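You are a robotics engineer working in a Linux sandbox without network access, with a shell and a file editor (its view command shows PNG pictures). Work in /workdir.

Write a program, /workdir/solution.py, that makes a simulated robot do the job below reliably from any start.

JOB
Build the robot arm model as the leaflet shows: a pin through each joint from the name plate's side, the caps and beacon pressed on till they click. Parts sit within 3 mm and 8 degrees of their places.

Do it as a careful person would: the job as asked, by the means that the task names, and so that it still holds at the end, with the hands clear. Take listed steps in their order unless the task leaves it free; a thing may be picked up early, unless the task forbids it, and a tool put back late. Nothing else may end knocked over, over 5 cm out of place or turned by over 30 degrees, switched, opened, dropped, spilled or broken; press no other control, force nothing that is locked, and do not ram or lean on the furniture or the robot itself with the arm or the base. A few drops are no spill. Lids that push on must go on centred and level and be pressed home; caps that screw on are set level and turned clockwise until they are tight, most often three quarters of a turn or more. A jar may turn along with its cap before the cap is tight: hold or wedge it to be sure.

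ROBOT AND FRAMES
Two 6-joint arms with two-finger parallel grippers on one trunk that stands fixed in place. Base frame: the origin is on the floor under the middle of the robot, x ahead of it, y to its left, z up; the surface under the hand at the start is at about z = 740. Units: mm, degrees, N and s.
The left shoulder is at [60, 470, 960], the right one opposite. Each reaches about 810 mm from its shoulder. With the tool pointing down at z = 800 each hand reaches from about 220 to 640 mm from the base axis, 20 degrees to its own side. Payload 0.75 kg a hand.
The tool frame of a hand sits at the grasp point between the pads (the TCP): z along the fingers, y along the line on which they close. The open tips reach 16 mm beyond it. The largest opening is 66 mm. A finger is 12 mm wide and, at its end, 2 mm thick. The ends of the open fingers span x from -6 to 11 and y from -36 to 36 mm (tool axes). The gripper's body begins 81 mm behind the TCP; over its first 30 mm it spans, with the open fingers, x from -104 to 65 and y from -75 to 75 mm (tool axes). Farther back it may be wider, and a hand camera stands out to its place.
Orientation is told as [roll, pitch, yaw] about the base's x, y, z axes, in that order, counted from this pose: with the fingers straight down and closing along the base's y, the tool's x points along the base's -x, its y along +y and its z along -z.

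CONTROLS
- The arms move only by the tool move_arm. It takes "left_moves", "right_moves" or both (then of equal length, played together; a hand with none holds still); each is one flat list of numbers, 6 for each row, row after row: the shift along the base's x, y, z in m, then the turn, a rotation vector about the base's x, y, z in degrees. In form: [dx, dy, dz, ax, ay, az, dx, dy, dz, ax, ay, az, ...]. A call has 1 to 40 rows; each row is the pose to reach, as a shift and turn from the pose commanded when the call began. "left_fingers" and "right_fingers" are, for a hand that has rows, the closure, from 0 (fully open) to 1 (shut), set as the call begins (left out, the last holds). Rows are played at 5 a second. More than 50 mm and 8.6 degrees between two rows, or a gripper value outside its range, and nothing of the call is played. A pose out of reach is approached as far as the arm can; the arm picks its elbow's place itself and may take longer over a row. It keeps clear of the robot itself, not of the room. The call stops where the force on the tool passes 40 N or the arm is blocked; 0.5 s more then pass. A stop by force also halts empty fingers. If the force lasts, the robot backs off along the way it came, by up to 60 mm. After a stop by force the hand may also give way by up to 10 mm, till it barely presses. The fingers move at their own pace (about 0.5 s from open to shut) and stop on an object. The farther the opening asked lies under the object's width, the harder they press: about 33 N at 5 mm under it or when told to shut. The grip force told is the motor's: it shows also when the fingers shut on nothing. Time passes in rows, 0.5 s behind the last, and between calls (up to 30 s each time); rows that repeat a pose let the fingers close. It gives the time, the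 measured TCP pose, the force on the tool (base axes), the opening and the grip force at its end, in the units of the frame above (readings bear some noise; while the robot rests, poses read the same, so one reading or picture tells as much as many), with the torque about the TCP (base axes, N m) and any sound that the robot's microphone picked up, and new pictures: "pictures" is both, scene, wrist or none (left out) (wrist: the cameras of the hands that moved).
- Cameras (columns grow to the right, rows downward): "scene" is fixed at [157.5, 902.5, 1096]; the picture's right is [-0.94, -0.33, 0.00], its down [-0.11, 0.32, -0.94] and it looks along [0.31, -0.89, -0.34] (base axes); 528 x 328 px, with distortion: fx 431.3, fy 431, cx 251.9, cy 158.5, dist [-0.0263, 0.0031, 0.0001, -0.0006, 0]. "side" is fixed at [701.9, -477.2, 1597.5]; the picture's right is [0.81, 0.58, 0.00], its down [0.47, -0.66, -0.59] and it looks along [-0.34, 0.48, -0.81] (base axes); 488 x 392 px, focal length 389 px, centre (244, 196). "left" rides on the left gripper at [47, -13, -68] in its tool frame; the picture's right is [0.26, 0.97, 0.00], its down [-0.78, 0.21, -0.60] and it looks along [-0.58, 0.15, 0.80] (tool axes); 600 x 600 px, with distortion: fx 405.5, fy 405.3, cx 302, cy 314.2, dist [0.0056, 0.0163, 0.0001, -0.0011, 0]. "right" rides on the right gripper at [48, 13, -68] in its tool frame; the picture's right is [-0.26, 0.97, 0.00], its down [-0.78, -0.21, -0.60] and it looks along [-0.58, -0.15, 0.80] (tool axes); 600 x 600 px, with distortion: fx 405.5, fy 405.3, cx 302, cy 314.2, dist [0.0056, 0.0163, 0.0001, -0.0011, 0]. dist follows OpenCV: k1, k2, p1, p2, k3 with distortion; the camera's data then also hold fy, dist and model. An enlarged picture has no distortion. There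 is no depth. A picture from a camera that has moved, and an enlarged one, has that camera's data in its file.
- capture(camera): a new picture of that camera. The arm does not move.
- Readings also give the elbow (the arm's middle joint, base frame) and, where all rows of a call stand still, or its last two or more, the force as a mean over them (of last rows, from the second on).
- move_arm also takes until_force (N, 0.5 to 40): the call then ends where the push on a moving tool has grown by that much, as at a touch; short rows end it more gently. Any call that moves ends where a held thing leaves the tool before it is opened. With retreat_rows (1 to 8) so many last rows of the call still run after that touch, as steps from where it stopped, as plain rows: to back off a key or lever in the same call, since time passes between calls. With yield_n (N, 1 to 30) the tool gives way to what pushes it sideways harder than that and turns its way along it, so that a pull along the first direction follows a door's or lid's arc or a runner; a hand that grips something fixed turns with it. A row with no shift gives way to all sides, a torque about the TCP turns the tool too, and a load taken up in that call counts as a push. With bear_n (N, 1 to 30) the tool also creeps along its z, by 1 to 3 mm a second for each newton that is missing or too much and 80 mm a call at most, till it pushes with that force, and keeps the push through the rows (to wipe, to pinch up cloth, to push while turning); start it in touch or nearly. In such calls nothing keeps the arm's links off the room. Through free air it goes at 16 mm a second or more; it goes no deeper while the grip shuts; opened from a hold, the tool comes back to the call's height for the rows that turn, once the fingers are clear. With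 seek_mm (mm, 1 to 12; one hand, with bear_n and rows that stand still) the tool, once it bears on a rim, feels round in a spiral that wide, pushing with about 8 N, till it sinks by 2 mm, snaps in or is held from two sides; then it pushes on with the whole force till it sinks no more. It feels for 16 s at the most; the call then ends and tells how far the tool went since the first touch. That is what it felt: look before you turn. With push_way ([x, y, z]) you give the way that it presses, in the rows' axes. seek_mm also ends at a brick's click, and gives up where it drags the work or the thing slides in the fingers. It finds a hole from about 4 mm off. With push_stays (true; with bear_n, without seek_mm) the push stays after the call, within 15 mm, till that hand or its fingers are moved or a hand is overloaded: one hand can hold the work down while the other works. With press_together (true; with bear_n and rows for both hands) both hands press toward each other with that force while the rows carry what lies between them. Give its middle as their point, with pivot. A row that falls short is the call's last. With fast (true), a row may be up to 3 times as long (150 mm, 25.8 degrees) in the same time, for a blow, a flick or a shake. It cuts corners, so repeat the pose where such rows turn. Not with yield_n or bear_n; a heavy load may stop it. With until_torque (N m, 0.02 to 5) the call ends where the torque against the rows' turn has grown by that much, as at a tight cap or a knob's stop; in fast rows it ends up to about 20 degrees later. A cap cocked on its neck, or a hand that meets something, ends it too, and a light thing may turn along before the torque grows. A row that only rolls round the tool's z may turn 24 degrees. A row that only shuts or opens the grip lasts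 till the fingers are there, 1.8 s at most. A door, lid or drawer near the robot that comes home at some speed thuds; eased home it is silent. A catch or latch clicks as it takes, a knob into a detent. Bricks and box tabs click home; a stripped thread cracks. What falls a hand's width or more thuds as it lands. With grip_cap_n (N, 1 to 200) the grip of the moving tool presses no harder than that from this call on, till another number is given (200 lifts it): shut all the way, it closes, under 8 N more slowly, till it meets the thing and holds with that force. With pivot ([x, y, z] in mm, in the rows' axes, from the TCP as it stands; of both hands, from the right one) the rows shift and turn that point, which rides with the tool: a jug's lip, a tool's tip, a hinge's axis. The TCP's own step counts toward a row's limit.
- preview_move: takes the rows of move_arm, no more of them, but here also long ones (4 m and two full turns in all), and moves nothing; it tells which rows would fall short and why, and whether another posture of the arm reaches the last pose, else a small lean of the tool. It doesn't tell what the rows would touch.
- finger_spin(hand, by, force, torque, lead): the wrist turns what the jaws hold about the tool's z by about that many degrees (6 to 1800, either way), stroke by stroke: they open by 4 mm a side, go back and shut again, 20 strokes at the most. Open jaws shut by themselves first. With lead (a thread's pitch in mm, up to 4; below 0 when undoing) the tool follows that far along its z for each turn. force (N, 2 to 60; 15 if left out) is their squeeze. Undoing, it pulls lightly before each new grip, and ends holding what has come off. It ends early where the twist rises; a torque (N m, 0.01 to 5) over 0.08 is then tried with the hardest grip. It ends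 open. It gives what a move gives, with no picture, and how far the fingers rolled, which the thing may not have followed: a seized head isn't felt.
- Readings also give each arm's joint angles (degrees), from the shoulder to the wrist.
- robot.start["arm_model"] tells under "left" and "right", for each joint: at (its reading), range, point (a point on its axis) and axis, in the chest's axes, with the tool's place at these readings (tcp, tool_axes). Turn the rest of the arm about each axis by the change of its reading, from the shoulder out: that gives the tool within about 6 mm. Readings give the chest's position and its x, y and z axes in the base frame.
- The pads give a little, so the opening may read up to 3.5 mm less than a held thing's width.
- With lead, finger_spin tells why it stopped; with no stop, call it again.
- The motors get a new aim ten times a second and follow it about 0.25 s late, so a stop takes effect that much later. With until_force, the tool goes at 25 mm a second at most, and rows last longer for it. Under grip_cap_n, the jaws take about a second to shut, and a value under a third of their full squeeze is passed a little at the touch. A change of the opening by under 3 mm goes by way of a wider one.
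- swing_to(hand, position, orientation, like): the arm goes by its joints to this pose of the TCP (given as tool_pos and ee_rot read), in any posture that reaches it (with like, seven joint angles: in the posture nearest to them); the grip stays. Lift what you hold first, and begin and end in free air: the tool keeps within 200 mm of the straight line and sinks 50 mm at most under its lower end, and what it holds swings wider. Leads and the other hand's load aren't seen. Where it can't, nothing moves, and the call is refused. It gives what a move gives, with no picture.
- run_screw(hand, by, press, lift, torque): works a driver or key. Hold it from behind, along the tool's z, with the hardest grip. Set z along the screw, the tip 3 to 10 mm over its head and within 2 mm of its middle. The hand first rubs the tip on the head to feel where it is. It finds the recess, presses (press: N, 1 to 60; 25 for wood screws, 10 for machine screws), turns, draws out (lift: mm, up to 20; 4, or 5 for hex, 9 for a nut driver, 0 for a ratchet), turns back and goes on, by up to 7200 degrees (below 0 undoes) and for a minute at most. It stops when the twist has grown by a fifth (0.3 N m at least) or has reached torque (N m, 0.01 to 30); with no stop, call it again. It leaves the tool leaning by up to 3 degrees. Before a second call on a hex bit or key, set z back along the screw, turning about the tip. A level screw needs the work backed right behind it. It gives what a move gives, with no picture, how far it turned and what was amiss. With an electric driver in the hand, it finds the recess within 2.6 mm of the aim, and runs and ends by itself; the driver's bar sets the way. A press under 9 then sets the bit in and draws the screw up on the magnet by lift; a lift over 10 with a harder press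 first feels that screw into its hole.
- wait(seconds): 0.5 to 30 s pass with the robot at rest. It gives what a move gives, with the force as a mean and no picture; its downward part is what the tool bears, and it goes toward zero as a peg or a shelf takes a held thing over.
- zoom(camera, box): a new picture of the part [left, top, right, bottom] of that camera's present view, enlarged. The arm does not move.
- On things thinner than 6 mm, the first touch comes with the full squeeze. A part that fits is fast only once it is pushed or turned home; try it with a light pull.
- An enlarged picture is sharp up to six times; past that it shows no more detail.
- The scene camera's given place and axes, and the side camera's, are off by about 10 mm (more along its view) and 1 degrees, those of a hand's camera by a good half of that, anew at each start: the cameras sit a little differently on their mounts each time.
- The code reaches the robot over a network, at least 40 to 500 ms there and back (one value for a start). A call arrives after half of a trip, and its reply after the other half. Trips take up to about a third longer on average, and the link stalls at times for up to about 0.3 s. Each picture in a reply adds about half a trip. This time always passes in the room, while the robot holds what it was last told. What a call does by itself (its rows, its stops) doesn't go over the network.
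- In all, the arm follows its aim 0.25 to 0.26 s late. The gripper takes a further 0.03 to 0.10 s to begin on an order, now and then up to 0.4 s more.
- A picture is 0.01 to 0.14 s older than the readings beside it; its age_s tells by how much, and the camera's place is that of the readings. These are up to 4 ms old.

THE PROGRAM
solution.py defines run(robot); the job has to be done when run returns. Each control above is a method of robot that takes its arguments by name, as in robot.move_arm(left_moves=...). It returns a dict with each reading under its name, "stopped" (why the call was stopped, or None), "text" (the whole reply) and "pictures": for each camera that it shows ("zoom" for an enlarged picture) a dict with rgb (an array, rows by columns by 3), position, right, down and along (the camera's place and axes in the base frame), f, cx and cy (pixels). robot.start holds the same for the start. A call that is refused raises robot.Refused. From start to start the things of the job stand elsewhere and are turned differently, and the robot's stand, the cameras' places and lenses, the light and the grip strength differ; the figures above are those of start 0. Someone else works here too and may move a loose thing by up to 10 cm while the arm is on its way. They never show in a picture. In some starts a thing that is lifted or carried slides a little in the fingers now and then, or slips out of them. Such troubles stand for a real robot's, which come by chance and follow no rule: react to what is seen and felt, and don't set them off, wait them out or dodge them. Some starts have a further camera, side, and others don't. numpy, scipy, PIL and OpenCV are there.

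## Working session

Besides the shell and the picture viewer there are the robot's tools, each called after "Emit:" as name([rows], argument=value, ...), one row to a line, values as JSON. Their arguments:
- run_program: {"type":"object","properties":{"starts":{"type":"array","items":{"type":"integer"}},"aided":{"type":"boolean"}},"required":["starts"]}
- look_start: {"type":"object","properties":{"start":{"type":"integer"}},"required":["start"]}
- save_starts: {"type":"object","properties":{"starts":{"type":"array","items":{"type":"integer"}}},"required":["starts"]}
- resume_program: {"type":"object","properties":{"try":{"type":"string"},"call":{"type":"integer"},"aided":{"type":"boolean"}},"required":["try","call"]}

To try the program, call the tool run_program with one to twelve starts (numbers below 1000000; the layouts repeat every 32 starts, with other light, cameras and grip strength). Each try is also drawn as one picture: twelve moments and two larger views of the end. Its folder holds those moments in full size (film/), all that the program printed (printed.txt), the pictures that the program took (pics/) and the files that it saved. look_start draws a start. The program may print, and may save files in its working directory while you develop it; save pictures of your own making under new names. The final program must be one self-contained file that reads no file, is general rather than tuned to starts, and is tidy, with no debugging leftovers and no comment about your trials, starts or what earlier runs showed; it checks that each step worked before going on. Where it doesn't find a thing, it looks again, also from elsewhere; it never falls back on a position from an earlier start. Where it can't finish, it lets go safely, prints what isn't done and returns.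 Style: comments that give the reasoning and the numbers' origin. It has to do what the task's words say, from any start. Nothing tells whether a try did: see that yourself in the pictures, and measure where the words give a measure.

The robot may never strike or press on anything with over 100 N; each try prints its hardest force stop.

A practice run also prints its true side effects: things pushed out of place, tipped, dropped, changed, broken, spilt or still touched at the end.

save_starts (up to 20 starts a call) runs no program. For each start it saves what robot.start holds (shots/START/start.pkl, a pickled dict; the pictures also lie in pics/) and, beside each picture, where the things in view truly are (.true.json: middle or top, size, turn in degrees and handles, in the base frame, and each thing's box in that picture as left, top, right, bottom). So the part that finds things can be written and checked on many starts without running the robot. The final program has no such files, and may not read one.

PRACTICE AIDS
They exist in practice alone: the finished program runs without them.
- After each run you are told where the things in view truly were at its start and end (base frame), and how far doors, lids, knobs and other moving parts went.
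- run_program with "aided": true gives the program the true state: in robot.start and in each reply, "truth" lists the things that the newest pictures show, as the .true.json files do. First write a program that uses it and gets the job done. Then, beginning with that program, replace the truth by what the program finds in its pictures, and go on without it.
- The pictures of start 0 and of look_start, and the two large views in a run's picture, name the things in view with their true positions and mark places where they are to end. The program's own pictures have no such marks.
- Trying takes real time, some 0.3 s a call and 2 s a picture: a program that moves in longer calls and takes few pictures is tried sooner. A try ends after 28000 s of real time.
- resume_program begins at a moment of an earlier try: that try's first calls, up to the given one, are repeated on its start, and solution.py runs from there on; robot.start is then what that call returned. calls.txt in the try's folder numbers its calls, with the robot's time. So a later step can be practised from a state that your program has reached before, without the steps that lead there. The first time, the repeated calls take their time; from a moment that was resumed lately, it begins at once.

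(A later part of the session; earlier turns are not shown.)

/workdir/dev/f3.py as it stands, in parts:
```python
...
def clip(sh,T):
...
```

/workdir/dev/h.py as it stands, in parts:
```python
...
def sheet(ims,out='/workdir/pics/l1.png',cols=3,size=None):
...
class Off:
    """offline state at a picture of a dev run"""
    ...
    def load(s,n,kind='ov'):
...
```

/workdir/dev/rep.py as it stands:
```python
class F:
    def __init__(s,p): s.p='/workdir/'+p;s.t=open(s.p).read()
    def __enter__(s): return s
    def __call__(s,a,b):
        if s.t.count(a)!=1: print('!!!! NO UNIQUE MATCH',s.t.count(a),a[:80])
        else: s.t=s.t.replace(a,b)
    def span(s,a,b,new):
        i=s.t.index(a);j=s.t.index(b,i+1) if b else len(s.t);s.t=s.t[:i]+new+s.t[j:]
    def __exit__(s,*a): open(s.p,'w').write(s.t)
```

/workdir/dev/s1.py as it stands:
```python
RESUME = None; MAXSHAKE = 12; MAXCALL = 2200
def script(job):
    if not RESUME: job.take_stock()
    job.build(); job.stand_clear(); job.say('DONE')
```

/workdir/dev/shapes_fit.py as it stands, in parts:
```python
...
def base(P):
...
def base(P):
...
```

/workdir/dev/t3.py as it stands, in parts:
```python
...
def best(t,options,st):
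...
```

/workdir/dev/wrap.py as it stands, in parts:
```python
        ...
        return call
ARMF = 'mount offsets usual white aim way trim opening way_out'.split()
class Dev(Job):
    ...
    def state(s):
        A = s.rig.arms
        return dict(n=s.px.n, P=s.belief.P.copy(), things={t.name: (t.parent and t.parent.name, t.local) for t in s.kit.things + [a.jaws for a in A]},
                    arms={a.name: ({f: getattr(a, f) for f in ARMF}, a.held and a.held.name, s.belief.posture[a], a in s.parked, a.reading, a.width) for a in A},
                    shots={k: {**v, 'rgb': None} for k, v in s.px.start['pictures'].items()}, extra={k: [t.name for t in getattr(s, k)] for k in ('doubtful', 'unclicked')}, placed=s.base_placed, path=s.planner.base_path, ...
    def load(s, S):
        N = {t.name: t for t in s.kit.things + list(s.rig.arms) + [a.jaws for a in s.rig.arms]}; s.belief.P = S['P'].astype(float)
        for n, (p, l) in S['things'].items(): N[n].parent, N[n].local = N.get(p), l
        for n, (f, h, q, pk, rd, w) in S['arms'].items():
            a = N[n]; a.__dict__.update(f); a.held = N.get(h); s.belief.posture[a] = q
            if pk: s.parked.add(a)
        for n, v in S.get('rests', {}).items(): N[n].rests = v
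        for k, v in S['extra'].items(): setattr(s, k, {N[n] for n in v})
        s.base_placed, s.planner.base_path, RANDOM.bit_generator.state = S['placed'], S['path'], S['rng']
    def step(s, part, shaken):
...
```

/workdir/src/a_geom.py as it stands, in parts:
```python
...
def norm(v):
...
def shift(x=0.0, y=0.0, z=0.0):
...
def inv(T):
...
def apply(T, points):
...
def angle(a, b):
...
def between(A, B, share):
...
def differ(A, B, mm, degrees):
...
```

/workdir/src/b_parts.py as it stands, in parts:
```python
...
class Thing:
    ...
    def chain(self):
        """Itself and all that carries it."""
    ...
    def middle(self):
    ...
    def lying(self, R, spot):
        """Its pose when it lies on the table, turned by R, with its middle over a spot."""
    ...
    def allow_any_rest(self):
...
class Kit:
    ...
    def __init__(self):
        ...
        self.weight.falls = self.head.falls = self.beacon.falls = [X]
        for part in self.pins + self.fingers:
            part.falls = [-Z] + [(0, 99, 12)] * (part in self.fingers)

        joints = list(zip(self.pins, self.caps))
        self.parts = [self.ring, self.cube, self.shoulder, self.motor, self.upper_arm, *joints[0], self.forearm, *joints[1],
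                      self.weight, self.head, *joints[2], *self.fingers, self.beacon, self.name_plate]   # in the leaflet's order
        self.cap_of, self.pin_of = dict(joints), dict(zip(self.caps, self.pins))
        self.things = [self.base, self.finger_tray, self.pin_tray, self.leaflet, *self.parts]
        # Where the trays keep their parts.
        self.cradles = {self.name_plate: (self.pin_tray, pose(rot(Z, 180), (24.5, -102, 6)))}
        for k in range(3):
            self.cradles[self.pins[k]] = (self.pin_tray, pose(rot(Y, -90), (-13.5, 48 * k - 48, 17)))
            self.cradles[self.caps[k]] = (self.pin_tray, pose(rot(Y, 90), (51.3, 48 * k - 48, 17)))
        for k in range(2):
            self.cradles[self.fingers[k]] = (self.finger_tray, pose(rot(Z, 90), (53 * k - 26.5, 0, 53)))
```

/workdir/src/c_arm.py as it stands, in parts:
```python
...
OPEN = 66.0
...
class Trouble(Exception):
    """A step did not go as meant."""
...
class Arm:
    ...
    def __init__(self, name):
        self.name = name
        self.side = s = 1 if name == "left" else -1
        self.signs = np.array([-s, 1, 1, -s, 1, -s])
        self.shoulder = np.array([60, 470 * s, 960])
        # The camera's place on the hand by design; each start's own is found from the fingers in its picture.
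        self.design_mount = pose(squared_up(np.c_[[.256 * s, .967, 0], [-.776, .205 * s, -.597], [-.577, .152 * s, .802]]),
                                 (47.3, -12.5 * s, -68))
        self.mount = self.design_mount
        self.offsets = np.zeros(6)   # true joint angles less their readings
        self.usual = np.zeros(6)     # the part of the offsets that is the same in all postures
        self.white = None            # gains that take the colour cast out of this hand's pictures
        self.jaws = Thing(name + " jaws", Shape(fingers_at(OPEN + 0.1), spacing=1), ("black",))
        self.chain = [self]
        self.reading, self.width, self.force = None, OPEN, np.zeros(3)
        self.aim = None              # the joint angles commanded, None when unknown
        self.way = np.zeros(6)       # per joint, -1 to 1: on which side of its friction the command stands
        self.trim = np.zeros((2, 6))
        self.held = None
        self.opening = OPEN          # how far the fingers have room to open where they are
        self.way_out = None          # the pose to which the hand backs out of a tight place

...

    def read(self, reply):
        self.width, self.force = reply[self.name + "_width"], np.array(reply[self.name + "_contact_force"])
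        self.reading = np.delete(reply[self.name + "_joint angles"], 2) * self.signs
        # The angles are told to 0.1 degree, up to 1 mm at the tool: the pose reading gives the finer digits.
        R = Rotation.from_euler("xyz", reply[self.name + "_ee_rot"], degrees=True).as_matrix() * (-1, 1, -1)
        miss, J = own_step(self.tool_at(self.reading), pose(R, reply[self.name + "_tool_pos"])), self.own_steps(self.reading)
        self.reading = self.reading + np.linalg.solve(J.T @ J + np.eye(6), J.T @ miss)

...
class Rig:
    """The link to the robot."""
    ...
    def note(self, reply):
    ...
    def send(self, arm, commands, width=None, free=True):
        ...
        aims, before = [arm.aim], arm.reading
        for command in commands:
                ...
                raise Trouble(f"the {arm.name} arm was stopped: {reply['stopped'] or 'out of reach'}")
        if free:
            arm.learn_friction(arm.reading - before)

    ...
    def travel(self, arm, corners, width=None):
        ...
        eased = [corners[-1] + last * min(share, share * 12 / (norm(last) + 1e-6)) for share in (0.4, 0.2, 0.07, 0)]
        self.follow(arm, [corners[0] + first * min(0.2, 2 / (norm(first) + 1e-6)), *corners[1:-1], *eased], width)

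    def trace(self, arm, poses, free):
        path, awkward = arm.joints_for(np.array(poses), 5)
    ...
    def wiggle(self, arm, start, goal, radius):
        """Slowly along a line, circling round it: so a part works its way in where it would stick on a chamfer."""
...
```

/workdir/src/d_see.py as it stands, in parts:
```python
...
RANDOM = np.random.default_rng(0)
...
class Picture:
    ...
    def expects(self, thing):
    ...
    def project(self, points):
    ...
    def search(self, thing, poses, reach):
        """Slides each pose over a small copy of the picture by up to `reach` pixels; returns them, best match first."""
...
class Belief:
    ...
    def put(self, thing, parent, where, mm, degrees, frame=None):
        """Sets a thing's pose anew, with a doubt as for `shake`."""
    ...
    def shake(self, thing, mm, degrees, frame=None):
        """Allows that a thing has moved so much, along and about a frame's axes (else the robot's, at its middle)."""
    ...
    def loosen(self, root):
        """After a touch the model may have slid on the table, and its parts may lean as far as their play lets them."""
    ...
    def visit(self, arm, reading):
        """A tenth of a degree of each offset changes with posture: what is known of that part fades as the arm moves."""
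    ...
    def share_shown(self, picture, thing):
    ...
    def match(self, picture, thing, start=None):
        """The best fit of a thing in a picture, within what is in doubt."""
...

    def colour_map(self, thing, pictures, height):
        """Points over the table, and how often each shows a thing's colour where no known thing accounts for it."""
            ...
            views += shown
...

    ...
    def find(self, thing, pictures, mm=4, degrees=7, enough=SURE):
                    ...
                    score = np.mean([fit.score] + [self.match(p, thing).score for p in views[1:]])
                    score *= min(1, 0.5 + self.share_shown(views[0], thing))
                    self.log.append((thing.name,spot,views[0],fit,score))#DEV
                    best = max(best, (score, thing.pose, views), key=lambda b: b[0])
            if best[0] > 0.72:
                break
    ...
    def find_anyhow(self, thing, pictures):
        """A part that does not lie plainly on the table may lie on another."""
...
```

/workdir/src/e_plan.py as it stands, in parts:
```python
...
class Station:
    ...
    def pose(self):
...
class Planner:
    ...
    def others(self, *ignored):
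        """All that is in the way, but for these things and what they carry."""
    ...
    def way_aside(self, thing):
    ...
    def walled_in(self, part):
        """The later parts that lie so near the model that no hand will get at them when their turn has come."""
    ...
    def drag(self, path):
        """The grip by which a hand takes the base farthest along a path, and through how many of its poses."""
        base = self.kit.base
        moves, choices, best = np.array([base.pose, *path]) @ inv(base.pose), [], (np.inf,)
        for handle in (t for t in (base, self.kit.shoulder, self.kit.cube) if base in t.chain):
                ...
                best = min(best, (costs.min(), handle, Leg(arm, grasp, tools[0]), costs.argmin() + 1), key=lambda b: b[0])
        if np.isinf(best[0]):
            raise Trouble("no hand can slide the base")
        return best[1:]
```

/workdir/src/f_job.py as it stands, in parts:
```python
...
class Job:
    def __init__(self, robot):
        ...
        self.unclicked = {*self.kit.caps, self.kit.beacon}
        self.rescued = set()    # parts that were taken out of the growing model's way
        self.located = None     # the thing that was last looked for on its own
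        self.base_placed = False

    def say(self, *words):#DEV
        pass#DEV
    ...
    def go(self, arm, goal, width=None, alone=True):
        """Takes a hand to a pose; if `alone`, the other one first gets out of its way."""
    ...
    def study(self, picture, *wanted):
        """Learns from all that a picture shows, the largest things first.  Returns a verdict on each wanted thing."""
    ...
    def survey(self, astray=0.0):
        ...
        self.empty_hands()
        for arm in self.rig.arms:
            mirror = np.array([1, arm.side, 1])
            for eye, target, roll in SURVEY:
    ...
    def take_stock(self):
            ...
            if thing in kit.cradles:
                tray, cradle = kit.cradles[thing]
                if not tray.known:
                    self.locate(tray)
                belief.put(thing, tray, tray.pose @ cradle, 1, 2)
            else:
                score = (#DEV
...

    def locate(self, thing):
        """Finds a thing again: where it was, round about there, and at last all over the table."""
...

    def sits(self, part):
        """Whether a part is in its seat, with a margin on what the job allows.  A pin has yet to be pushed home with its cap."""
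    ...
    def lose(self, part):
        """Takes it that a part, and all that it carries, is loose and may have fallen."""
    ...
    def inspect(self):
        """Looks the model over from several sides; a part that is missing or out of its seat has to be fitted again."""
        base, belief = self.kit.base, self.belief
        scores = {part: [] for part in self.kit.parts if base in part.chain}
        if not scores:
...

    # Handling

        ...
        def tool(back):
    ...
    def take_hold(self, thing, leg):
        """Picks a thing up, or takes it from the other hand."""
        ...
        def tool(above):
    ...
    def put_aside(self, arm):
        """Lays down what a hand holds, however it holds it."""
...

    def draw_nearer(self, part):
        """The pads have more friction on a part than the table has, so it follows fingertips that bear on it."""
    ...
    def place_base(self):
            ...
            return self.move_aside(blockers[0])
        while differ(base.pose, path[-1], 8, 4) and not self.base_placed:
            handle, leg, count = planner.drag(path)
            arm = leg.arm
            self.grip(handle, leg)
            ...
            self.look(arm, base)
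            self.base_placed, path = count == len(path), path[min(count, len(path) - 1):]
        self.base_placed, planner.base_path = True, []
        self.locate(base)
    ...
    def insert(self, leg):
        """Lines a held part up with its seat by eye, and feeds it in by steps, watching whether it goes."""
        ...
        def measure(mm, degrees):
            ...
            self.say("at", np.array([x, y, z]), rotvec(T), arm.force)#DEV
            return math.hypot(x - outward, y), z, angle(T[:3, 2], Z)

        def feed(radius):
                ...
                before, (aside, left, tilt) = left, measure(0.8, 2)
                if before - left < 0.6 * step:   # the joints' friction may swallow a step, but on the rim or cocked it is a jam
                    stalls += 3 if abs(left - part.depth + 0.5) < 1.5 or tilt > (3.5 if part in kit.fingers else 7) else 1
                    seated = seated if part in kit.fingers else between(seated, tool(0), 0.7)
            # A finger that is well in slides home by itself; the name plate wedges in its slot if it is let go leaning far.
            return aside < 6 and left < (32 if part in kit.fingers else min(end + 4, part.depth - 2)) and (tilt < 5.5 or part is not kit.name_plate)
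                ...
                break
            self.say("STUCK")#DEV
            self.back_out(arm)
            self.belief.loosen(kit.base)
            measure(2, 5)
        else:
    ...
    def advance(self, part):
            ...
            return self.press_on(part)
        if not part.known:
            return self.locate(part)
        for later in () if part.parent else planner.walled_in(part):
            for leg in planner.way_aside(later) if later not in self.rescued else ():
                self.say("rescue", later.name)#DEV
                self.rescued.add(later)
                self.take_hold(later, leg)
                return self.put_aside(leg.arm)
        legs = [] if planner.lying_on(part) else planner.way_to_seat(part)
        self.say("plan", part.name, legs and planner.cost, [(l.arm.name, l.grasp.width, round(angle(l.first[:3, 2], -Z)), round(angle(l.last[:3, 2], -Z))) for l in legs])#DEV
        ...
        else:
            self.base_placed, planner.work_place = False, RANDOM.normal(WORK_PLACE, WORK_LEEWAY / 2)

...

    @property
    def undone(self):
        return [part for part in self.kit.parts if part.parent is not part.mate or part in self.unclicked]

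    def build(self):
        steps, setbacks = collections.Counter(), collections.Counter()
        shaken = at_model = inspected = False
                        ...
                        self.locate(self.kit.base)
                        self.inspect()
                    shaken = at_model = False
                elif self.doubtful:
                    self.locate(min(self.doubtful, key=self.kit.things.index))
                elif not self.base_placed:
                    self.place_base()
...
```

```bash
cd /workdir; awk '$1>=584 && $1<=600' runs/043_start112/log.txt | cut -c1-150; cat > /tmp/a.py <<'E'
exec(open('/workdir/dev/h.py').read())
o=Off('043_start112');ims=[]
for n in [n for n in o.ns if 589<=n<=598]:
    p=o.load(n);t=o.kit.head
    c=p.project(apply(p.expects(t),t.shape.middle)).astype(int).clip(130,470)
    ims.append(cv2.resize(p.rgb[c[1]-130:c[1]+130,c[0]-130:c[0]+130],(520,520),interpolation=cv2.INTER_CUBIC))
sheet(ims,cols=3)
E
python /tmp/a.py; python - <<'E'
import json,glob
for f in glob.glob('/workdir/shots/16/pics/*.true.json')[:4]:
    d=json.load(open(f))
    for t in (d['things'] if isinstance(d,dict) else d):
        if any(k in t['name'] for k in('weight','head','grip')): print(t)
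E
```

```text
584 1469s    look l *bas:46 for:69 upparm:63 sho:66 innfin:62 outfin:60 mot:66 shocap:74 elbcap:72 cou:16
584 1469s sits ring [0. 0. 0. 0. 0. 0.]
584 1469s sits cube [-0.7  0.2 -0.8  0.4  0.6 -0.1]
584 1469s sits shoulder [-0.1  0.4 -0.2 -0.1  0.  -0.3]
584 1469s sits motor [-0.1  0.2  0.6 -1.8 -0.1  0. ]
584 1469s sits upper arm [-0.1  0.1  0.3  0.1  0.  -0.2]
584 1469s sits shoulder pin [ 0.  -0.2  0.9  0.3  0.3 -0. ]
584 1469s sits shoulder cap [-0.2  0.3 -0.3 -0.3 -0.4 -0. ]
584 1469s sits forearm [-0.1 -0.   0.3  0.1  1.3  0.3]
584 1469s sits elbow pin [ 0.2 -0.6  0.3 -0.7  0.1  0. ]
584 1469s sits elbow cap [-0.   0.2 -0.1 -1.7 -0.1 -0. ]
584 1469s CHECKPOINT counterweight cpu 173
584 1469s locate counterweight
586 1474s    look l fintra:72 innfin:64 mot:64 shocap:79 cou:23
588 1481s    look l bas:64 for:74 upparm:71 sho:79 rin:74 shopin:74 elbpin:64 mot:76 cou:47
588 1481s found counterweight [675. -50. 748.] [1. 0. 0.]
588 1481s CHECKPOINT counterweight cpu 177
588 1481s plan counterweight [] []
588 1481s aside gripper head right 12
591 1499s    look r *grihea:60 cou:30
591 1499s stray gripper head 30 [ 2.4 -3.1  2.1 -9.  -2.3 -0.1]
591 1499s TROUBLE the gripper head is not where it was
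591 1499s CHECKPOINT counterweight shaken cpu 183
592 1503s CHECKPOINT counterweight cpu 183
592 1503s locate gripper head
594 1507s    look r grihea:78 cou:36
597 1518s    look l grihea:78
597 1518s CHECKPOINT counterweight cpu 185
597 1518s plan counterweight [] []
597 1518s locate counterweight
599 1522s    look l grihea:72
{'name': 'steel counterweight', 'centre': [637.0, -43.0, 747.0], 'size': [20.0, 20.0, 14.0], 'yaw': -175.0, 'tilt': 0, 'foot_top_z': [740.0, 754.0]}
{'name': 'cream gripper head', 'centre': [647.0, -43.0, 756.0], 'size': [80.0, 27.0, 40.0], 'yaw': -106.0, 'tilt': 18, 'foot_top_z': [725.0, 788.0], 'box': [315, 267, 351, 298]}
{'name': 'steel counterweight', 'centre': [637.0, -43.0, 747.0], 'size': [20.0, 20.0, 14.0], 'yaw': -175.0, 'tilt': 0, 'foot_top_z': [740.0, 754.0], 'box': [196, 173, 203, 180]}
{'name': 'cream gripper head', 'centre': [647.0, -43.0, 756.0], 'size': [80.0, 27.0, 40.0], 'yaw': -106.0, 'tilt': 18, 'foot_top_z': [725.0, 788.0], 'box': [180, 164, 210, 181]}
{'name': 'steel counterweight', 'centre': [637.0, -43.0, 747.0], 'size': [20.0, 20.0, 14.0], 'yaw': -175.0, 'tilt': 0, 'foot_top_z': [740.0, 754.0], 'box': [469, 367, 493, 383]}
{'name': 'cream gripper head', 'centre': [647.0, -43.0, 756.0], 'size': [80.0, 27.0, 40.0], 'yaw': -106.0, 'tilt': 18, 'foot_top_z': [725.0, 788.0], 'box': [445, 370, 532, 418]}
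{'name': 'steel counterweight', 'centre': [637.0, -43.0, 747.0], 'size': [20.0, 20.0, 14.0], 'yaw': -175.0, 'tilt': 0, 'foot_top_z': [740.0, 754.0], 'box': [79, 348, 102, 368]}
{'name': 'cream gripper head', 'centre': [647.0, -43.0, 756.0], 'size': [80.0, 27.0, 40.0], 'yaw': -106.0, 'tilt': 18, 'foot_top_z': [725.0, 788.0], 'box': [64, 357, 128, 410]}
```

View /workdir/pics/l1.png

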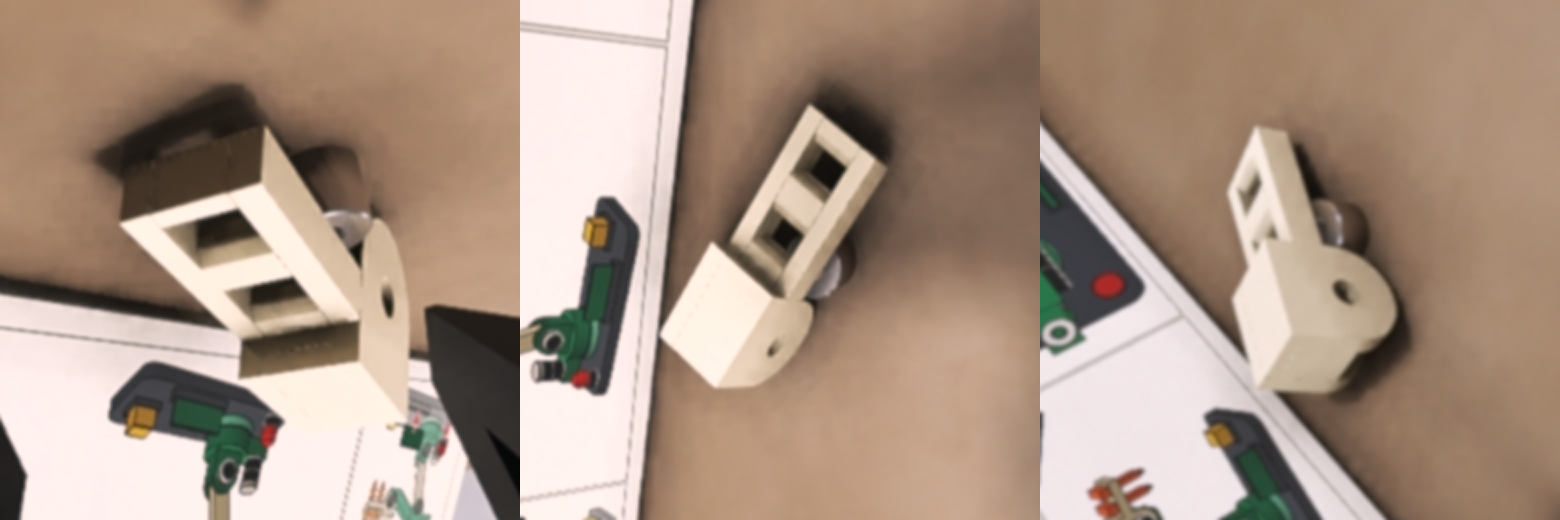

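```bash
cd /workdir; grep -nE "TROUBLE|found base|UNSEAT|locate" runs/043_start105/log.txt | cut -c1-110 | head -12; n=$(grep -m1 UNSEAT runs/043_start105/log.txt | cut -d' ' -f1); awk -v n=$n '$1>=n-64 && $1<=n' runs/043_start105/log.txt | grep -vE "sits" | cut -c1-170 | head -30; cat > /tmp/b.py <<'E'
import glob,re,numpy as np
S=[]
for r in sorted(glob.glob('/workdir/runs/04[23]_*')+glob.glob('/workdir/runs/03[69]_*')):
    L=open(r+'/log.txt').read().split('\n');run=[]
    for l in L:
        m=re.search(r'\*bas:(\d+)',l)
        if m and l.count('*')==1: run.append(int(m[1]))
        elif 'stray' not in l:
            if len(run)==4: S.append((np.mean(run),run,r[14:]));
            run=[]
        if 'UNSEAT' in l: break
print(len(S));[print(s) for s in sorted(S)[:8]]
E
python /tmp/b.py
```

```text
57:110 198s locate base
100:167 321s TROUBLE the shoulder is not where it was
103:168 323s locate shoulder
231:349 693s TROUBLE the left arm was stopped: stopped in row 10 (left hand): the held thing left the tool; th
234:349 693s locate forearm
327:468 926s TROUBLE the counterweight is not where it was
329:469 928s locate base
347:484 964s locate counterweight
530:718 1449s TROUBLE the beacon does not sit right
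532:718 1449s locate base
535:724 1467s found base [368.  -7. 760.] [0. 0. 1.]
541:734 1496s UNSEAT cube [np.float64(0.0243899235552495), np.float64(0.07876825329579831), np.float64(0.06333
670 1340s    look l bas:49 *grihea:64 innfin:81 *outfin:76 mot:48 shocap:77 wricap:0.0
671 1340s    look r fintra:63 bas:73 for:68 sho:79 *grihea:65 innfin:64 *outfin:68 shocap:70 elbcap:64 wricap:68 cou:54
671 1340s at [ 1.3  0.6 40.7] [ 0.2 -0.4 -0.1] [-5.6  7.   0. ]
673 1348s    look l bas:35 *grihea:49 innfin:82 *outfin:73 shocap:85 wricap:0.0
674 1348s    look r fintra:67 bas:75 for:64 sho:80 *grihea:69 innfin:63 *outfin:58 shocap:71 elbcap:61 wricap:65 cou:52
674 1348s at [ 2.4  1.  30.2] [ 1.1 -0.4 -0.8] [-6.4  9.4 -2. ]
676 1355s    look l bas:32 *grihea:60 innfin:84 *outfin:89 shocap:80
677 1355s    look r fintra:67 bas:76 for:67 sho:81 *grihea:67 innfin:67 *outfin:68 shocap:70 elbcap:62 wricap:63 cou:46
677 1355s at [ 0.   0.5 17.1] [0.4 0.4 0.3] [-1.1  2.6  2.3]
679 1362s    look l bas:24 *grihea:55 innfin:90 *outfin:85 shocap:79
680 1362s    look r fintra:66 bas:74 sho:80 *grihea:64 innfin:71 *outfin:69 shocap:66 elbcap:60 wricap:65
680 1362s at [-0.4  0.   4.8] [-0.3  0.6  0.5] [-1.9  4.   0.4]
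682 1367s    look l *grihea:61 innfin:91 *outfin:82 shocap:85
683 1367s    look r fintra:68 bas:76 sho:81 *grihea:69 innfin:72 *outfin:76 shocap:70 elbcap:64 wricap:66
683 1367s at [-0.4  0.1  1. ] [-0.2  0.4  0.5] [-4.3  6.9  0.2]
687 1374s    look l bas:70 for:75 grihea:80 innfin:87 *outfin:89 shocap:89 elbcap:86 wricap:88
688 1374s    look r fintra:65 bas:77 for:72 sho:73 grihea:79 innfin:67 *outfin:70 shocap:68 elbcap:60 wricap:65 cou:50
688 1374s CHECKPOINT beacon cpu 174
688 1374s plan beacon [3.2] [('right', 20, 43, 45)]
691 1391s    look r *bea:74
693 1394s    look r *bea:75
695 1397s grip beacon [ 0.2 -1.4  0.3  0.1  0.2 -0.1] 18.7
699 1416s    look r *bas:47 mot:57 *bea:62
700 1416s    look l *bas:42 sho:77 mot:73 *bea:65
700 1416s stray beacon 10 [-0.6 -0.3 -0.7 -3.5 -9.   0.5]
700 1416s at [ 4.4 -2.4 19.8] [ 3.9  5.  -0. ] [0.4 1.2 2.2]
702 1419s    look r *bas:54 mot:63 *bea:45
703 1419s    look l *bas:53 sho:77 mot:75 *bea:59
703 1419s at [-1.   0.2 15.7] [-2.1 -3.   0. ] [ -3.3 -12.3   2.1]
705 1427s    look r *bas:52 mot:56 *bea:56
64
(np.float64(32.25), [54, 30, 31, 14], '043_start105')
(np.float64(58.0), [62, 50, 52, 68], '043_start98')
(np.float64(58.25), [58, 55, 52, 68], '039_start30')
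(np.float64(58.5), [55, 68, 65, 46], '043_start112')
(np.float64(58.5), [64, 59, 75, 36], '036_start12')
(np.float64(58.75), [56, 57, 54, 68], '039_start30')
(np.float64(59.0), [60, 55, 54, 67], '039_start30')
(np.float64(59.25), [57, 55, 56, 69], '039_start30')
```

```bash
cd /workdir; cp -r src /tmp/src_043; cat > /tmp/e1.py <<'E'
import sys; sys.path.insert(0,'/workdir/dev')
from rep import F
with F('src/b_parts.py') as r:
    r('''        self.things = [self.base, self.finger_tray,''','''        self.links = [self.shoulder, self.upper_arm, self.forearm, self.head]
        # For each part that gets locked in its seat, the part whose fitting does that.
        self.locks = {self.ring: self.shoulder, **dict(zip(self.links, self.pins[:1] + self.pins)), **self.cap_of,
                      **{part: part for part in (*self.caps, self.beacon)}}
        self.things = [self.base, self.finger_tray,''')
with F('src/c_arm.py') as r:
    r('''        self.held = None
''','''        self.held = None
        self.carried_width = OPEN    # the opening when the hand last came through free air
''')
    r('''    def read(self, reply):''','''    @property
    def slipped(self):
        """Whether what it held has gone.  In a tight place the fingers may then have shut on something else."""
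        return self.held and self.width < (1 if self.way_out is None else max(1, self.carried_width - 4))

    def read(self, reply):''')
    r('''        if free:
            arm.learn_friction''','''            if arm.slipped:
                raise Trouble(f"the {arm.held.name} has slipped out of the fingers")
        if free:
            arm.learn_friction''')
    r('''*corners[1:-1], *eased], width)
''','''*corners[1:-1], *eased], width)
        arm.carried_width = arm.width
''')
with F('src/d_see.py') as r:
    r('''    def colour_map(self''','''    def agreement(self, picture, thing):
        """How well a thing matches a picture (0.4 if too little shows), by itself or together with what it carries."""
        self.visit(picture.arm, picture.reading)
        own = self.match(picture, thing).score if self.share_shown(picture, thing) > 0.1 else 0.4
        load = [self.match(picture, t).score for t in self.things if thing in t.chain[1:] and self.share_shown(picture, t) > 0.3]
        return max(own, np.mean([own, *load]))

    def colour_map(self''')
    r('''                    score *= min(1, 0.5 + self.share_shown(views[0], thing))
''','''                    score *= min(1, 0.5 + self.share_shown(views[0], thing))
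                    if any(t.parent is thing for t in self.things):   # its outline alone may fit either way round
                        score = np.mean([self.agreement(p, thing) for p in views])
''')
with F('src/e_plan.py') as r:
    r('''moves, choices, best = np.array([base.pose, *path]) @ inv(base.pose), [], (np.inf,)''','''moves, choices, best = np.array([base.pose, *path]) @ inv(base.pose), [], (np.inf, None, None, 0)''')
    r('''        if np.isinf(best[0]):
            raise Trouble("no hand can slide the base")
''','')
with F('src/f_job.py') as r:
    r('''        self.rescued = set()    # parts that were taken out of the growing model's way
''','''        self.shifted = set()    # parts that were put aside before their turn
        self.offered = set()    # parts that have been at their seats
''')
    r('''        self.base_placed = False

    def say''','''        self.base_place = None  # the base's pose when it had been slid to where it is worked on

    def say''')
    r.span('    def locate(self, thing):','    def sits(','''    def confirm(self, thing, pictures, point=None):
        """Whether two close views from different sides show a thing where it is taken to be; they are added to `pictures`."""
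        belief, views = self.belief, []
        with contextlib.suppress(Trouble):
            for picture in self.views(thing.middle if point is None else point, 230 + thing.shape.radius, 2, thing):
                views.append(picture)
                self.study(picture, thing)
        pictures += views
        self.doubtful.discard(thing)
        self.say("confirm", thing.name, thing.middle.round(), thing.pose[2, :3].round(2), [round(100 * belief.agreement(p, thing)) for p in views])#DEV
        return bool(views) and np.mean([belief.agreement(picture, thing) for picture in views]) > (0.52 if thing.mate else belief.SURE)

    def seen_seated(self, part):
        short = max(part.short, 0) if part.parent is part.mate else 0
        self.belief.put(part, part.mate, part.goal @ shift(z=short), (0.5, 0.5, 3), 1.5, part.goal)
        return self.confirm(part, [], apply(part.pose, part.shape.high * Z)) and (self.locked(part) or self.sits(part))

    def locate(self, thing):
        """Finds a thing: where it was, round about there, in its seat, in its tray, and at last anywhere on the table."""
        kit, belief, pictures, self.located = self.kit, self.belief, [], thing
        self.say("locate", thing.name)#DEV
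        if thing.mate and thing.parent is thing.mate:
            return self.seen_seated(thing) or self.lose(thing)
        self.doubtful.discard(thing)
        before = thing.parent, thing.local
        if thing.known:
            belief.shake(thing, (5, 5, 1), (1, 1, 5))
            if self.confirm(thing, pictures) or belief.find_anyhow(thing, pictures) and self.confirm(thing, pictures):
                if not (thing in self.offered and kit.base in thing.mate.chain and self.sits(thing)):
                    return
        if thing in self.offered and kit.base in thing.mate.chain and self.seen_seated(thing):
            return
        if thing in kit.cradles:
            self.put_in_tray(thing)
            if self.confirm(thing, pictures):
                return
        thing.parent, thing.local = (None, None) if thing.mate else before
        if not (belief.find_anyhow(thing, pictures + self.survey(40)) and self.confirm(thing, pictures)):
            thing.parent, thing.local = (None, None) if thing.mate else before
            thing.allow_any_rest()
            raise Trouble(f"the {thing.name} is not to be found")

    def put_in_tray(self, part):
        tray, cradle = self.kit.cradles[part]
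        self.belief.put(part, tray, tray.pose @ cradle, 1, 2)

    def locked(self, part):
        return part in self.kit.locks and self.kit.locks[part] not in self.undone

''')
    r('''                tray, cradle = kit.cradles[thing]
                if not tray.known:
                    self.locate(tray)
                belief.put(thing, tray, tray.pose @ cradle, 1, 2)
''','''                if not kit.cradles[thing][0].known:
                    self.locate(kit.cradles[thing][0])
                self.put_in_tray(thing)
''')
    r.span('''        scores = {part: [] for part in self.kit.parts if base in part.chain}''','    # Handling','''        scores, in_place = {part: [] for part in self.kit.parts if base in part.chain}, []
        if not scores:
            return
        belief.loosen(base)
        for part in scores:
            belief.shake(part, (0.5, 0.5, 2), 1, part.goal)
        for picture in self.views(apply(base.pose, (30, 0, 90)), 270, 4):
            self.study(picture, base)
            in_place.append(belief.agreement(picture, base))
            for part, seen in scores.items():
                seen += [belief.match(picture, part).score] if belief.share_shown(picture, part) > 0.3 else []
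        if np.mean(in_place) < belief.SURE:
            self.doubtful.add(base)
            raise Trouble("the model is not where it was")
        for part, seen in scores.items():
            suspect = max(seen, default=1) < 0.28 or not (self.locked(part) or self.sits(part))
            if base in part.chain and suspect and not self.seen_seated(part):
                self.say("UNSEAT", part.name, seen)#DEV
                self.lose(part)

''')
    r('''    def draw_nearer(self, part):''','''    def shift_one_of(self, parts):
        """Puts aside the first of these parts that a hand gets at, each only once; returns where it lay."""
        for part in parts:
            for leg in self.planner.way_aside(part) if part not in self.shifted else ():
                spot = part.middle
                self.say("shift", part.name)#DEV
                self.take_hold(part, leg)
                self.shifted.add(part)
                self.put_aside(leg.arm)
                return spot

    def uncover(self, part):
        """A part that is nowhere to be seen may lie under another."""
        loose = [t for t in self.planner.others() if t.mate and not t.parent]
        spot = self.shift_one_of(sorted(loose, key=lambda t: -t.shape.radius))
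        if spot is not None:
            self.belief.put(part, None, part.lying(part.rests[0], spot), 2, 3)

    def draw_nearer(self, part):''')
    r('''        while differ(base.pose, path[-1], 8, 4) and not self.base_placed:
            handle, leg, count = planner.drag(path)
''','''        while len(path) and differ(base.pose, path[-1], 8, 4):
            handle, leg, count = planner.drag(path)
            if not count:   # the work is then tried where the base stands
                break
''')
    r('''            self.base_placed, path = count == len(path), path[min(count, len(path) - 1):]
        self.base_placed, planner.base_path = True, []''','''            path = path[count:]
        self.base_place, planner.base_path = base.pose, []''')
    r.span('''        if not part.known:
            return self.locate(part)''','''        legs = [] if planner.lying_on''','''        if not part.known:
            if part is self.located:
                self.uncover(part)
            return self.locate(part)
        if not part.parent and self.shift_one_of(planner.walled_in(part)) is not None:
            return
''')
    r("self.base_placed, planner.work_place = False,","self.base_place, planner.work_place = None,")
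    r('''        for arm in self.rig.arms:
            if arm.held and arm.width < 1:''','''        self.rig.note(self.rig.robot.wait(seconds=0.5))
        for arm in self.rig.arms:
            if arm.slipped:''')
    r('''                        self.inspect()
                    shaken''','''                        self.inspect()
                    if setbacks[part] > 1 and self.base_place is not None and differ(self.kit.base.pose, self.base_place, 25, 12):
                        self.base_place = None
                    shaken''')
    r("elif not self.base_placed:","elif self.base_place is None:")
    # feed
    r('''            return math.hypot(x - outward, y), z, angle(T[:3, 2], Z)''','''            return math.hypot(x - outward, y) if z > part.depth - 22 else 0, z, angle(T[:3, 2], Z)   # deep in, the tip is hidden''')
    r.span('''                if before - left < 0.6 * step:''','''            # A finger that is well in''','''                if part in kit.links and tilt > 3.5:   # it has turned in the fingers, and would wedge
                    seated, tilt = tool(0), 0
                if before - left < 0.6 * step:   # the joints' friction may swallow a step, but on the rim or cocked it is a jam
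                    stalls += 3 if abs(left - part.depth + 0.5) < 1.5 or tilt > (3.5 if part in kit.fingers else 7) else 1
                    seated = seated if part in kit.fingers else between(seated, tool(0), 0.7)
''')
    r('''            self.say("STUCK")#DEV
''','''            self.say("STUCK")#DEV
            if part in kit.links and part.short < part.depth - 5:   # pulled out askew, it would take the model along
                rig.wiggle(arm, tool(part.short), tool(part.depth), 1.0)
''')
with F('dev/wrap.py') as r:
    r("for k in ('doubtful', 'unclicked')}, placed=s.base_placed","for k in ('doubtful', 'unclicked', 'offered', 'shifted')}, placed=s.base_place")
    r("s.base_placed, s.planner.base_path, RANDOM.bit_generator.state = S['placed'], S['path'], S['rng']","""s.base_place, s.planner.base_path, RANDOM.bit_generator.state = S['placed'], S['path'], S['rng']
        if isinstance(S['placed'], (bool, np.bool_)): s.base_place = s.kit.base.pose if S['placed'] else None
        s.offered |= {t for t in s.kit.parts if t.parent is t.mate}
        for a in s.rig.arms: a.carried_width = S['arms'][a.name][0].get('carried_width', a.width)""")
    r("opening way_out'","opening way_out carried_width'")
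E
python /tmp/e1.py; grep -n "base_placed\|rescued" src/*.py dev/wrap.py; dev/go - 0 12 2200; for s in 105 107 108 111 112; do echo == $s; grep -E "TROUBLE|UNSEAT|STUCK" runs/043_start$s/log.txt | head -5 | cut -c1-100;  grep CHECKPOINT runs/043_start$s/log.txt | awk '{printf "%s:%s%s ", $1,$4,$5}' | cut -c1-700; echo; done
```

```text
RESUME = None; MAXSHAKE = 12; MAXCALL = 2200
2475 lines
attr? self strays
attr? belief LIKELY
attr? self GOOD
attr? self LIKELY
attr? self trial
attr? self rivals
attr? belief SURE
attr? self SURE
attr? belief strays
unused __getattr__
== 105
167 321s TROUBLE the shoulder is not where it was
349 693s TROUBLE the left arm was stopped: stopped in row 10 (left hand): the held thing left the to
468 926s TROUBLE the counterweight is not where it was
718 1449s TROUBLE the beacon does not sit right
734 1496s UNSEAT cube [np.float64(0.0243899235552495), np.float64(0.07876825329579831), np.float64(0
40:ringcpu 57:ringcpu 73:ringcpu 115:ringcpu 141:cubecpu 164:shouldercpu 167:shouldershaken 168:shouldercpu 172:shouldercpu 197:motorcpu 223:upperarm 266:shoulderpin 295:shouldercap 327:shouldercap 337:forearmcpu 349:forearmshaken 349:forearmcpu 353:forearmcpu 384:elbowpin 420:elbowcap 451:elbowcap 462:counterweightcpu 468:counterweightshaken 484:counterweightcpu 489:counterweightcpu 511:gripperhead 540:wristpin 572:wristcap 605:wristcap 617:innerfinger 652:outerfinger 688:beaconcpu 718:beaconshaken 734:cubecpu 776:cubeshaken 776:cubecpu 820:cubecpu 862:cubecpu 904:cubecpu 946:cubeshaken 946:cubecpu 988:cubeshaken 988:cubecpu 1030:cubecpu 1034:cubecpu 1076:cubeshaken 1076:cubecpu 1081:cubecp

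== 107
108 206s TROUBLE the left arm was stopped: stopped in row 6 (left hand): the held thing left the too
117 220s TROUBLE the left arm was stopped: stopped in row 5 (left hand): the arm was blocked; the co
124 227s TROUBLE the left arm was stopped: stopped in row 5 (left hand): the arm was blocked; the co
128 231s TROUBLE the left arm was stopped: stopped in row 5 (left hand): the arm was blocked; the co
135 238s TROUBLE the left arm was stopped: stopped in row 5 (left hand): the arm was blocked; the co
40:ringcpu 83:ringcpu 108:ringshaken 117:ringshaken 124:ringshaken 128:ringshaken 135:ringshaken 145:ringshaken 152:ringcpu 182:cubecpu 198:cubecpu 221:shouldercpu 227:shouldercpu 232:shouldercpu 234:shouldershaken 235:shouldercpu 239:shouldercpu 267:motorcpu 273:motorcpu 288:motorcpu 291:motorshaken 292:motorcpu 296:motorcpu 321:upperarm 353:shoulderpin 368:shoulderpin 400:shouldercap 415:shouldercap 430:shouldercap 443:shouldercap 448:shouldercap 461:shouldercap 466:shouldercap 488:shouldercap 500:shouldercap 513:shouldercap 518:shouldercap 518:endcpu 

== 108
430 939s STUCK
691 1566s UNSEAT ring [np.float64(0.7678375476863452), np.float64(0.5769620258558412)]
735 1649s TROUBLE the ring is not to be found
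735 1649s TROUBLE no hand gets at the ring
777 1751s TROUBLE the ring is not to be found
40:ringcpu 56:ringcpu 89:ringcpu 114:cubecpu 138:shouldercpu 166:motorcpu 192:upperarm 234:shoulderpin 266:shouldercap 297:shouldercap 307:forearmcpu 337:elbowpin 370:elbowcap 401:elbowcap 412:counterweightcpu 447:gripperhead 463:gripperhead 492:wristpin 521:wristcap 556:wristcap 566:innerfinger 599:outerfinger 631:beaconcpu 657:nameplate 680:basecpu 691:ringcpu 735:ringshaken 735:ringcpu 735:ringshaken 735:ringcpu 777:ringshaken 777:ringcpu 777:ringshaken 777:ringcpu 819:ringshaken 819:ringcpu 819:ringshaken 819:ringcpu 861:ringshaken 861:ringcpu 861:ringshaken 861:ringcpu 903:ringshaken 903:ringcpu 903:ringshaken 903:ringcpu 945:ringshaken 945:ringcpu 945:ringshaken 945:ringcpu 987:ringsha

== 111
364 841s STUCK
387 883s TROUBLE the forearm does not sit right
403 930s UNSEAT shoulder [np.float64(0.1491842169288362), np.float64(0.3183577535643639), np.float64
466 1070s TROUBLE the shoulder cap is not to be found
479 1132s TROUBLE the shoulder cap is not where it was
40:ringcpu 70:ringcpu 98:cubecpu 121:shouldercpu 147:motorcpu 175:upperarm 180:upperarm 196:upperarm 237:shoulderpin 266:shouldercap 297:shouldercap 307:forearmcpu 313:forearmcpu 329:forearmcpu 387:elbowpin 403:shouldercpu 408:shouldercpu 413:shouldercpu 418:shouldercpu 423:shouldercpu 466:shouldershaken 466:shouldercpu 471:shouldercpu 476:shouldercpu 479:shouldershaken 496:shouldercpu 501:shouldercpu 545:shouldershaken 545:shouldercpu 550:shouldercpu 552:shouldershaken 568:shouldercpu 610:shouldershaken 610:shouldercpu 622:shouldershaken 623:shouldershaken 623:shouldercpu 674:shouldershaken 674:shouldercpu 680:shouldercpu 724:shouldershaken 724:shouldercpu 768:shouldershaken 768:shouldercpu

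== 112
141 353s TROUBLE the left arm was stopped: stopped in row 21 (left hand): the held thing left the to
485 1202s TROUBLE the counterweight is not to be found
523 1278s TROUBLE no hand gets at the counterweight
565 1379s TROUBLE the counterweight is not to be found
565 1379s TROUBLE no hand gets at the counterweight
40:ringcpu 56:ringcpu 78:ringcpu 107:cubecpu 130:shouldercpu 141:shouldershaken 141:shouldercpu 145:shouldercpu 176:motorcpu 202:upperarm 254:shoulderpin 283:shouldercap 314:shouldercap 324:forearmcpu 339:forearmcpu 368:elbowpin 403:elbowcap 435:elbowcap 448:counterweightcpu 485:counterweightshaken 485:counterweightcpu 523:counterweightcpu 523:counterweightshaken 523:counterweightcpu 565:counterweightshaken 565:counterweightcpu 565:counterweightshaken 565:counterweightcpu 569:counterweightcpu 569:counterweightshaken 584:counterweightcpu 588:counterweightcpu 591:counterweightshaken 592:counterweightcpu 597:counterweightcpu 640:counterweightcpu 640:counterweightshaken 640:counterweightcpu 644:
```

```bash
cd /workdir; cat > /tmp/e2.py <<'E'
import sys; sys.path.insert(0,'/workdir/dev')
from rep import F
with F('src/f_job.py') as r:
    r('''        clicks = rig.clicks
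        self.go(arm, tool(hover))
''','''        clicks = rig.clicks
        self.offered.add(part)
        self.go(arm, tool(hover))
''')
with F('dev/wrap.py') as r:
    r("S = pickle.load(open(RESUME, 'rb'));","now = Rig(robot); S = min((pickle.load(open(f, 'rb')) for f in RESUME), key=lambda S: sum(norm(a.reading - S['arms'][a.name][4]) for a in now.arms));")
    r("s.px.n = S['n']","s.px.n = s.n0 = S['n']")
    r("s.px.n > MAXCALL","s.px.n - getattr(s, 'n0', 0) > MAXCALL")
E
python /tmp/e2.py; cat > dev/go <<'E'
#!/bin/bash
# go maxshake maxcalls [run:n ...] : build for resuming (calls counted from there); with no run, from scratch
cd /workdir
A=$1; B=$2; shift 2; R="["
for x in "$@"; do R="$R\"$(ls -d /workdir/runs/${x%:*} | head -1)/ck/${x#*:}.pkl\","; done
sed -i "s#^RESUME.*#RESUME = $R]; MAXSHAKE = $A; MAXCALL = $B#" dev/s1.py; python dev/build.py dev/wrap.py dev/s1.py
python dev/lint.py | grep -v "attr?\|__getattr__"
E
dev/go 5 130 043_start107:83 043_start111:329 043_start112:448 043_start105:688 043_start108:680
```

```text
2476 lines
```

Emit:
resume_program(try="043_start107", call=83)

```text
start 107: the program ran to its end; ended at 461 s after 147 calls; force stops 0; side effects: none; picture: runs/044_start107/film.png
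truly, at the start (base frame, mm): model base middle [564.0, -16.0, 760.0], turned 141.0 degrees; pale green base ring middle [677.0, 308.0, 745.0], turned -93.0 degrees; green shoulder middle [615.0, 188.0, 769.0], turned -88.0 degrees; model motor middle [649.0, -246.0, 754.0], turned 28.0 degrees; cream upper arm middle [606.0, 413.0, 747.0], turned 90.0 degrees; green forearm middle [306.0, 170.0, 761.0], turned -106.0 degrees; steel counterweight middle [572.0, -316.0, 747.0], turned 177.0 degrees; cream gripper head middle [483.0, 221.0, 759.0], turned 61.0 degrees; orange finger middle [485.0, 138.0, 774.0], turned -90.0 degrees; orange finger middle [538.0, 138.0, 774.0], turned -90.0 degrees; black joint pin middle [363.0, -191.0, 757.0], turned -74.0 degrees; black joint pin middle [376.0, -237.0, 757.0], turned -74.0 degrees; black joint pin middle [389.0, -283.0, 757.0], turned -74.0 degrees; yellow cube middle [600.0, -213.0, 751.0], turned 127.0 degrees; green name plate middle [427.0, -329.0, 761.0], turned 16.0 degrees; blue pin cap middle [417.0, -176.0, 757.0], turned -74.0 degrees
truly, at the end (base frame, mm): model base middle [373.0, -8.0, 760.0], turned -103.0 degrees; pale green base ring middle [389.0, 25.0, 759.0], turned -85.0 degrees; green shoulder middle [392.0, 39.0, 793.0], turned -103.0 degrees; model motor middle [399.0, 65.0, 795.0], turned 63.0 degrees; cream upper arm middle [392.0, 35.0, 850.0], turned 77.0 degrees; green forearm middle [306.0, 170.0, 761.0], turned -106.0 degrees; steel counterweight middle [572.0, -316.0, 747.0], turned 177.0 degrees; cream gripper head middle [483.0, 221.0, 759.0], turned 61.0 degrees; orange finger middle [485.0, 138.0, 774.0], turned -90.0 degrees; orange finger middle [538.0, 138.0, 774.0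], turned -90.0 degrees; black joint pin middle [363.0, -191.0, 757.0], turned -74.0 degrees; black joint pin middle [376.0, -237.0, 757.0], turned -74.0 degrees; black joint pin middle [389.0, -283.0, 757.0], turned -74.0 degrees; yellow cube middle [365.0, -81.0, 765.0], turned 77.0 degrees; green name plate middle [427.0, -329.0, 761.0], turned 16.0 degrees; blue pin cap middle [417.0, -176.0, 757.0], turned -74.0 degrees
                          ^^^^^^^^^^^^^^^^^^^^^^^^^^^^^^
RuntimeError: dev stop
```

Emit:
resume_program(try="043_start111", call=329)

```text
start 111: the program ran to its end; ended at 1085 s after 140 calls; force stops 0; side effects: none; picture: runs/045_start111/film.png
truly, at the start (base frame, mm): model base middle [391.0, -22.0, 760.0], turned 126.0 degrees; pale green base ring middle [582.0, 100.0, 745.0], turned -151.0 degrees; green shoulder middle [725.0, 321.0, 769.0], turned -162.0 degrees; model motor middle [590.0, -325.0, 754.0], turned 34.0 degrees; cream upper arm middle [302.0, 338.0, 747.0], turned -135.0 degrees; green forearm middle [635.0, 86.0, 753.0], turned 69.0 degrees; steel counterweight middle [362.0, -255.0, 747.0], turned 24.0 degrees; cream gripper head middle [372.0, 330.0, 764.0], turned 21.0 degrees; orange finger middle [405.0, 156.0, 774.0], turned -105.0 degrees; orange finger middle [456.0, 142.0, 774.0], turned -105.0 degrees; black joint pin middle [446.0, -213.0, 757.0], turned -92.0 degrees; black joint pin middle [444.0, -261.0, 757.0], turned -92.0 degrees; black joint pin middle [443.0, -309.0, 757.0], turned -92.0 degrees; yellow cube middle [566.0, -9.0, 751.0], turned -15.0 degrees; green name plate middle [466.0, -364.0, 761.0], turned -2.0 degrees; blue pin cap middle [502.0, -215.0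, 757.0], turned -92.0 degrees
truly, at the end (base frame, mm): model base middle [370.0, -16.0, 760.0], turned -101.0 degrees; pale green base ring middle [385.0, 17.0, 759.0], turned 68.0 degrees; green shoulder middle [388.0, 31.0, 793.0], turned -101.0 degrees; model motor middle [393.0, 57.0, 795.0], turned -169.0 degrees; cream upper arm middle [387.0, 28.0, 850.0], turned -101.0 degrees; green forearm middle [384.0, 15.0, 896.0], turned -101.0 degrees; steel counterweight middle [397.0, 75.0, 917.0], turned -4.0 degrees; cream gripper head middle [273.0, 176.0, 753.0], turned 0.0 degrees; orange finger middle [405.0, 156.0, 774.0], turned -105.0 degrees; orange finger middle [456.0, 142.0, 774.0], turned -105.0 degrees; black joint pin middle [446.0, -213.0, 757.0], turned -92.0 degrees; black joint pin middle [388.0, 39.0, 895.0], turned -101.0 degrees; black joint pin middle [384.0, 17.0, 803.0], turned -101.0 degrees; yellow cube middle [363.0, -90.0, 765.0], turned -11.0 degrees; green name plate middle [466.0, -364.0, 761.0], turned -2.0 degrees; blue pin cap middle [502.0, -215.0, 757.0], turned -92.0 degrees
                          ^^^^^^^^^^^^^^^^^^^^^^^^^^^^^^
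RuntimeError: dev stop
```

Emit:
resume_program(try="043_start112", call=448)

```text
start 112: the program ran to its end; ended at 1520 s after 154 calls; force stops 0; side effects: none; picture: runs/046_start112/film.png
truly, at the start (base frame, mm): model base middle [491.0, -31.0, 760.0], turned -77.0 degrees; pale green base ring middle [687.0, 295.0, 745.0], turned -166.0 degrees; green shoulder middle [627.0, 102.0, 769.0], turned 69.0 degrees; model motor middle [360.0, -32.0, 754.0], turned 41.0 degrees; cream upper arm middle [379.0, 399.0, 747.0], turned 91.0 degrees; green forearm middle [562.0, 303.0, 765.0], turned 123.0 degrees; steel counterweight middle [637.0, -43.0, 747.0], turned -175.0 degrees; cream gripper head middle [647.0, -43.0, 756.0], turned -106.0 degrees; orange finger middle [485.0, 138.0, 774.0], turned -90.0 degrees; orange finger middle [538.0, 138.0, 774.0], turned -90.0 degrees; black joint pin middle [414.0, -242.0, 757.0], turned -79.0 degrees; black joint pin middle [424.0, -289.0, 757.0], turned -79.0 degrees; black joint pin middle [433.0, -336.0, 757.0], turned -79.0 degrees; yellow cube middle [625.0, -207.0, 751.0], turned -27.0 degrees; green name plate middle [468.0, -384.0, 761.0], turned 11.0 degrees; blue pin cap middle [470.0, -231.0, 757.0], turned -79.0 degrees
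truly, at the end (base frame, mm): model base middle [370.0, -22.0, 760.0], turned -100.0 degrees; pale green base ring middle [384.0, 11.0, 759.0], turned 121.0 degrees; green shoulder middle [386.0, 25.0, 793.0], turned -100.0 degrees; model motor middle [391.0, 51.0, 795.0], turned 48.0 degrees; cream upper arm middle [386.0, 21.0, 850.0], turned 80.0 degrees; green forearm middle [383.0, 7.0, 895.0], turned -100.0 degrees; steel counterweight middle [637.0, -43.0, 747.0], turned -175.0 degrees; cream gripper head middle [647.0, -43.0, 756.0], turned -106.0 degrees; orange finger middle [485.0, 138.0, 774.0], turned -90.0 degrees; orange finger middle [538.0, 138.0, 774.0], turned -90.0 degrees; black joint pin middle [415.0, -242.0, 757.0], turned -79.0 degrees; black joint pin middle [387.0, 31.0, 895.0], turned -100.0 degrees; black joint pin middle [383.0, 11.0, 803.0], turned -100.0 degrees; yellow cube middle [364.0, -96.0, 765.0], turned 170.0 degrees; green name plate middle [468.0, -384.0, 761.0], turned 11.0 degrees; blue pin cap middle [470.0, -231.0, 757.0], turned -79.0 degrees
                          ^^^^^^^^^^^^^^^^^^^^^^^^^^^^^^
RuntimeError: dev stop
```

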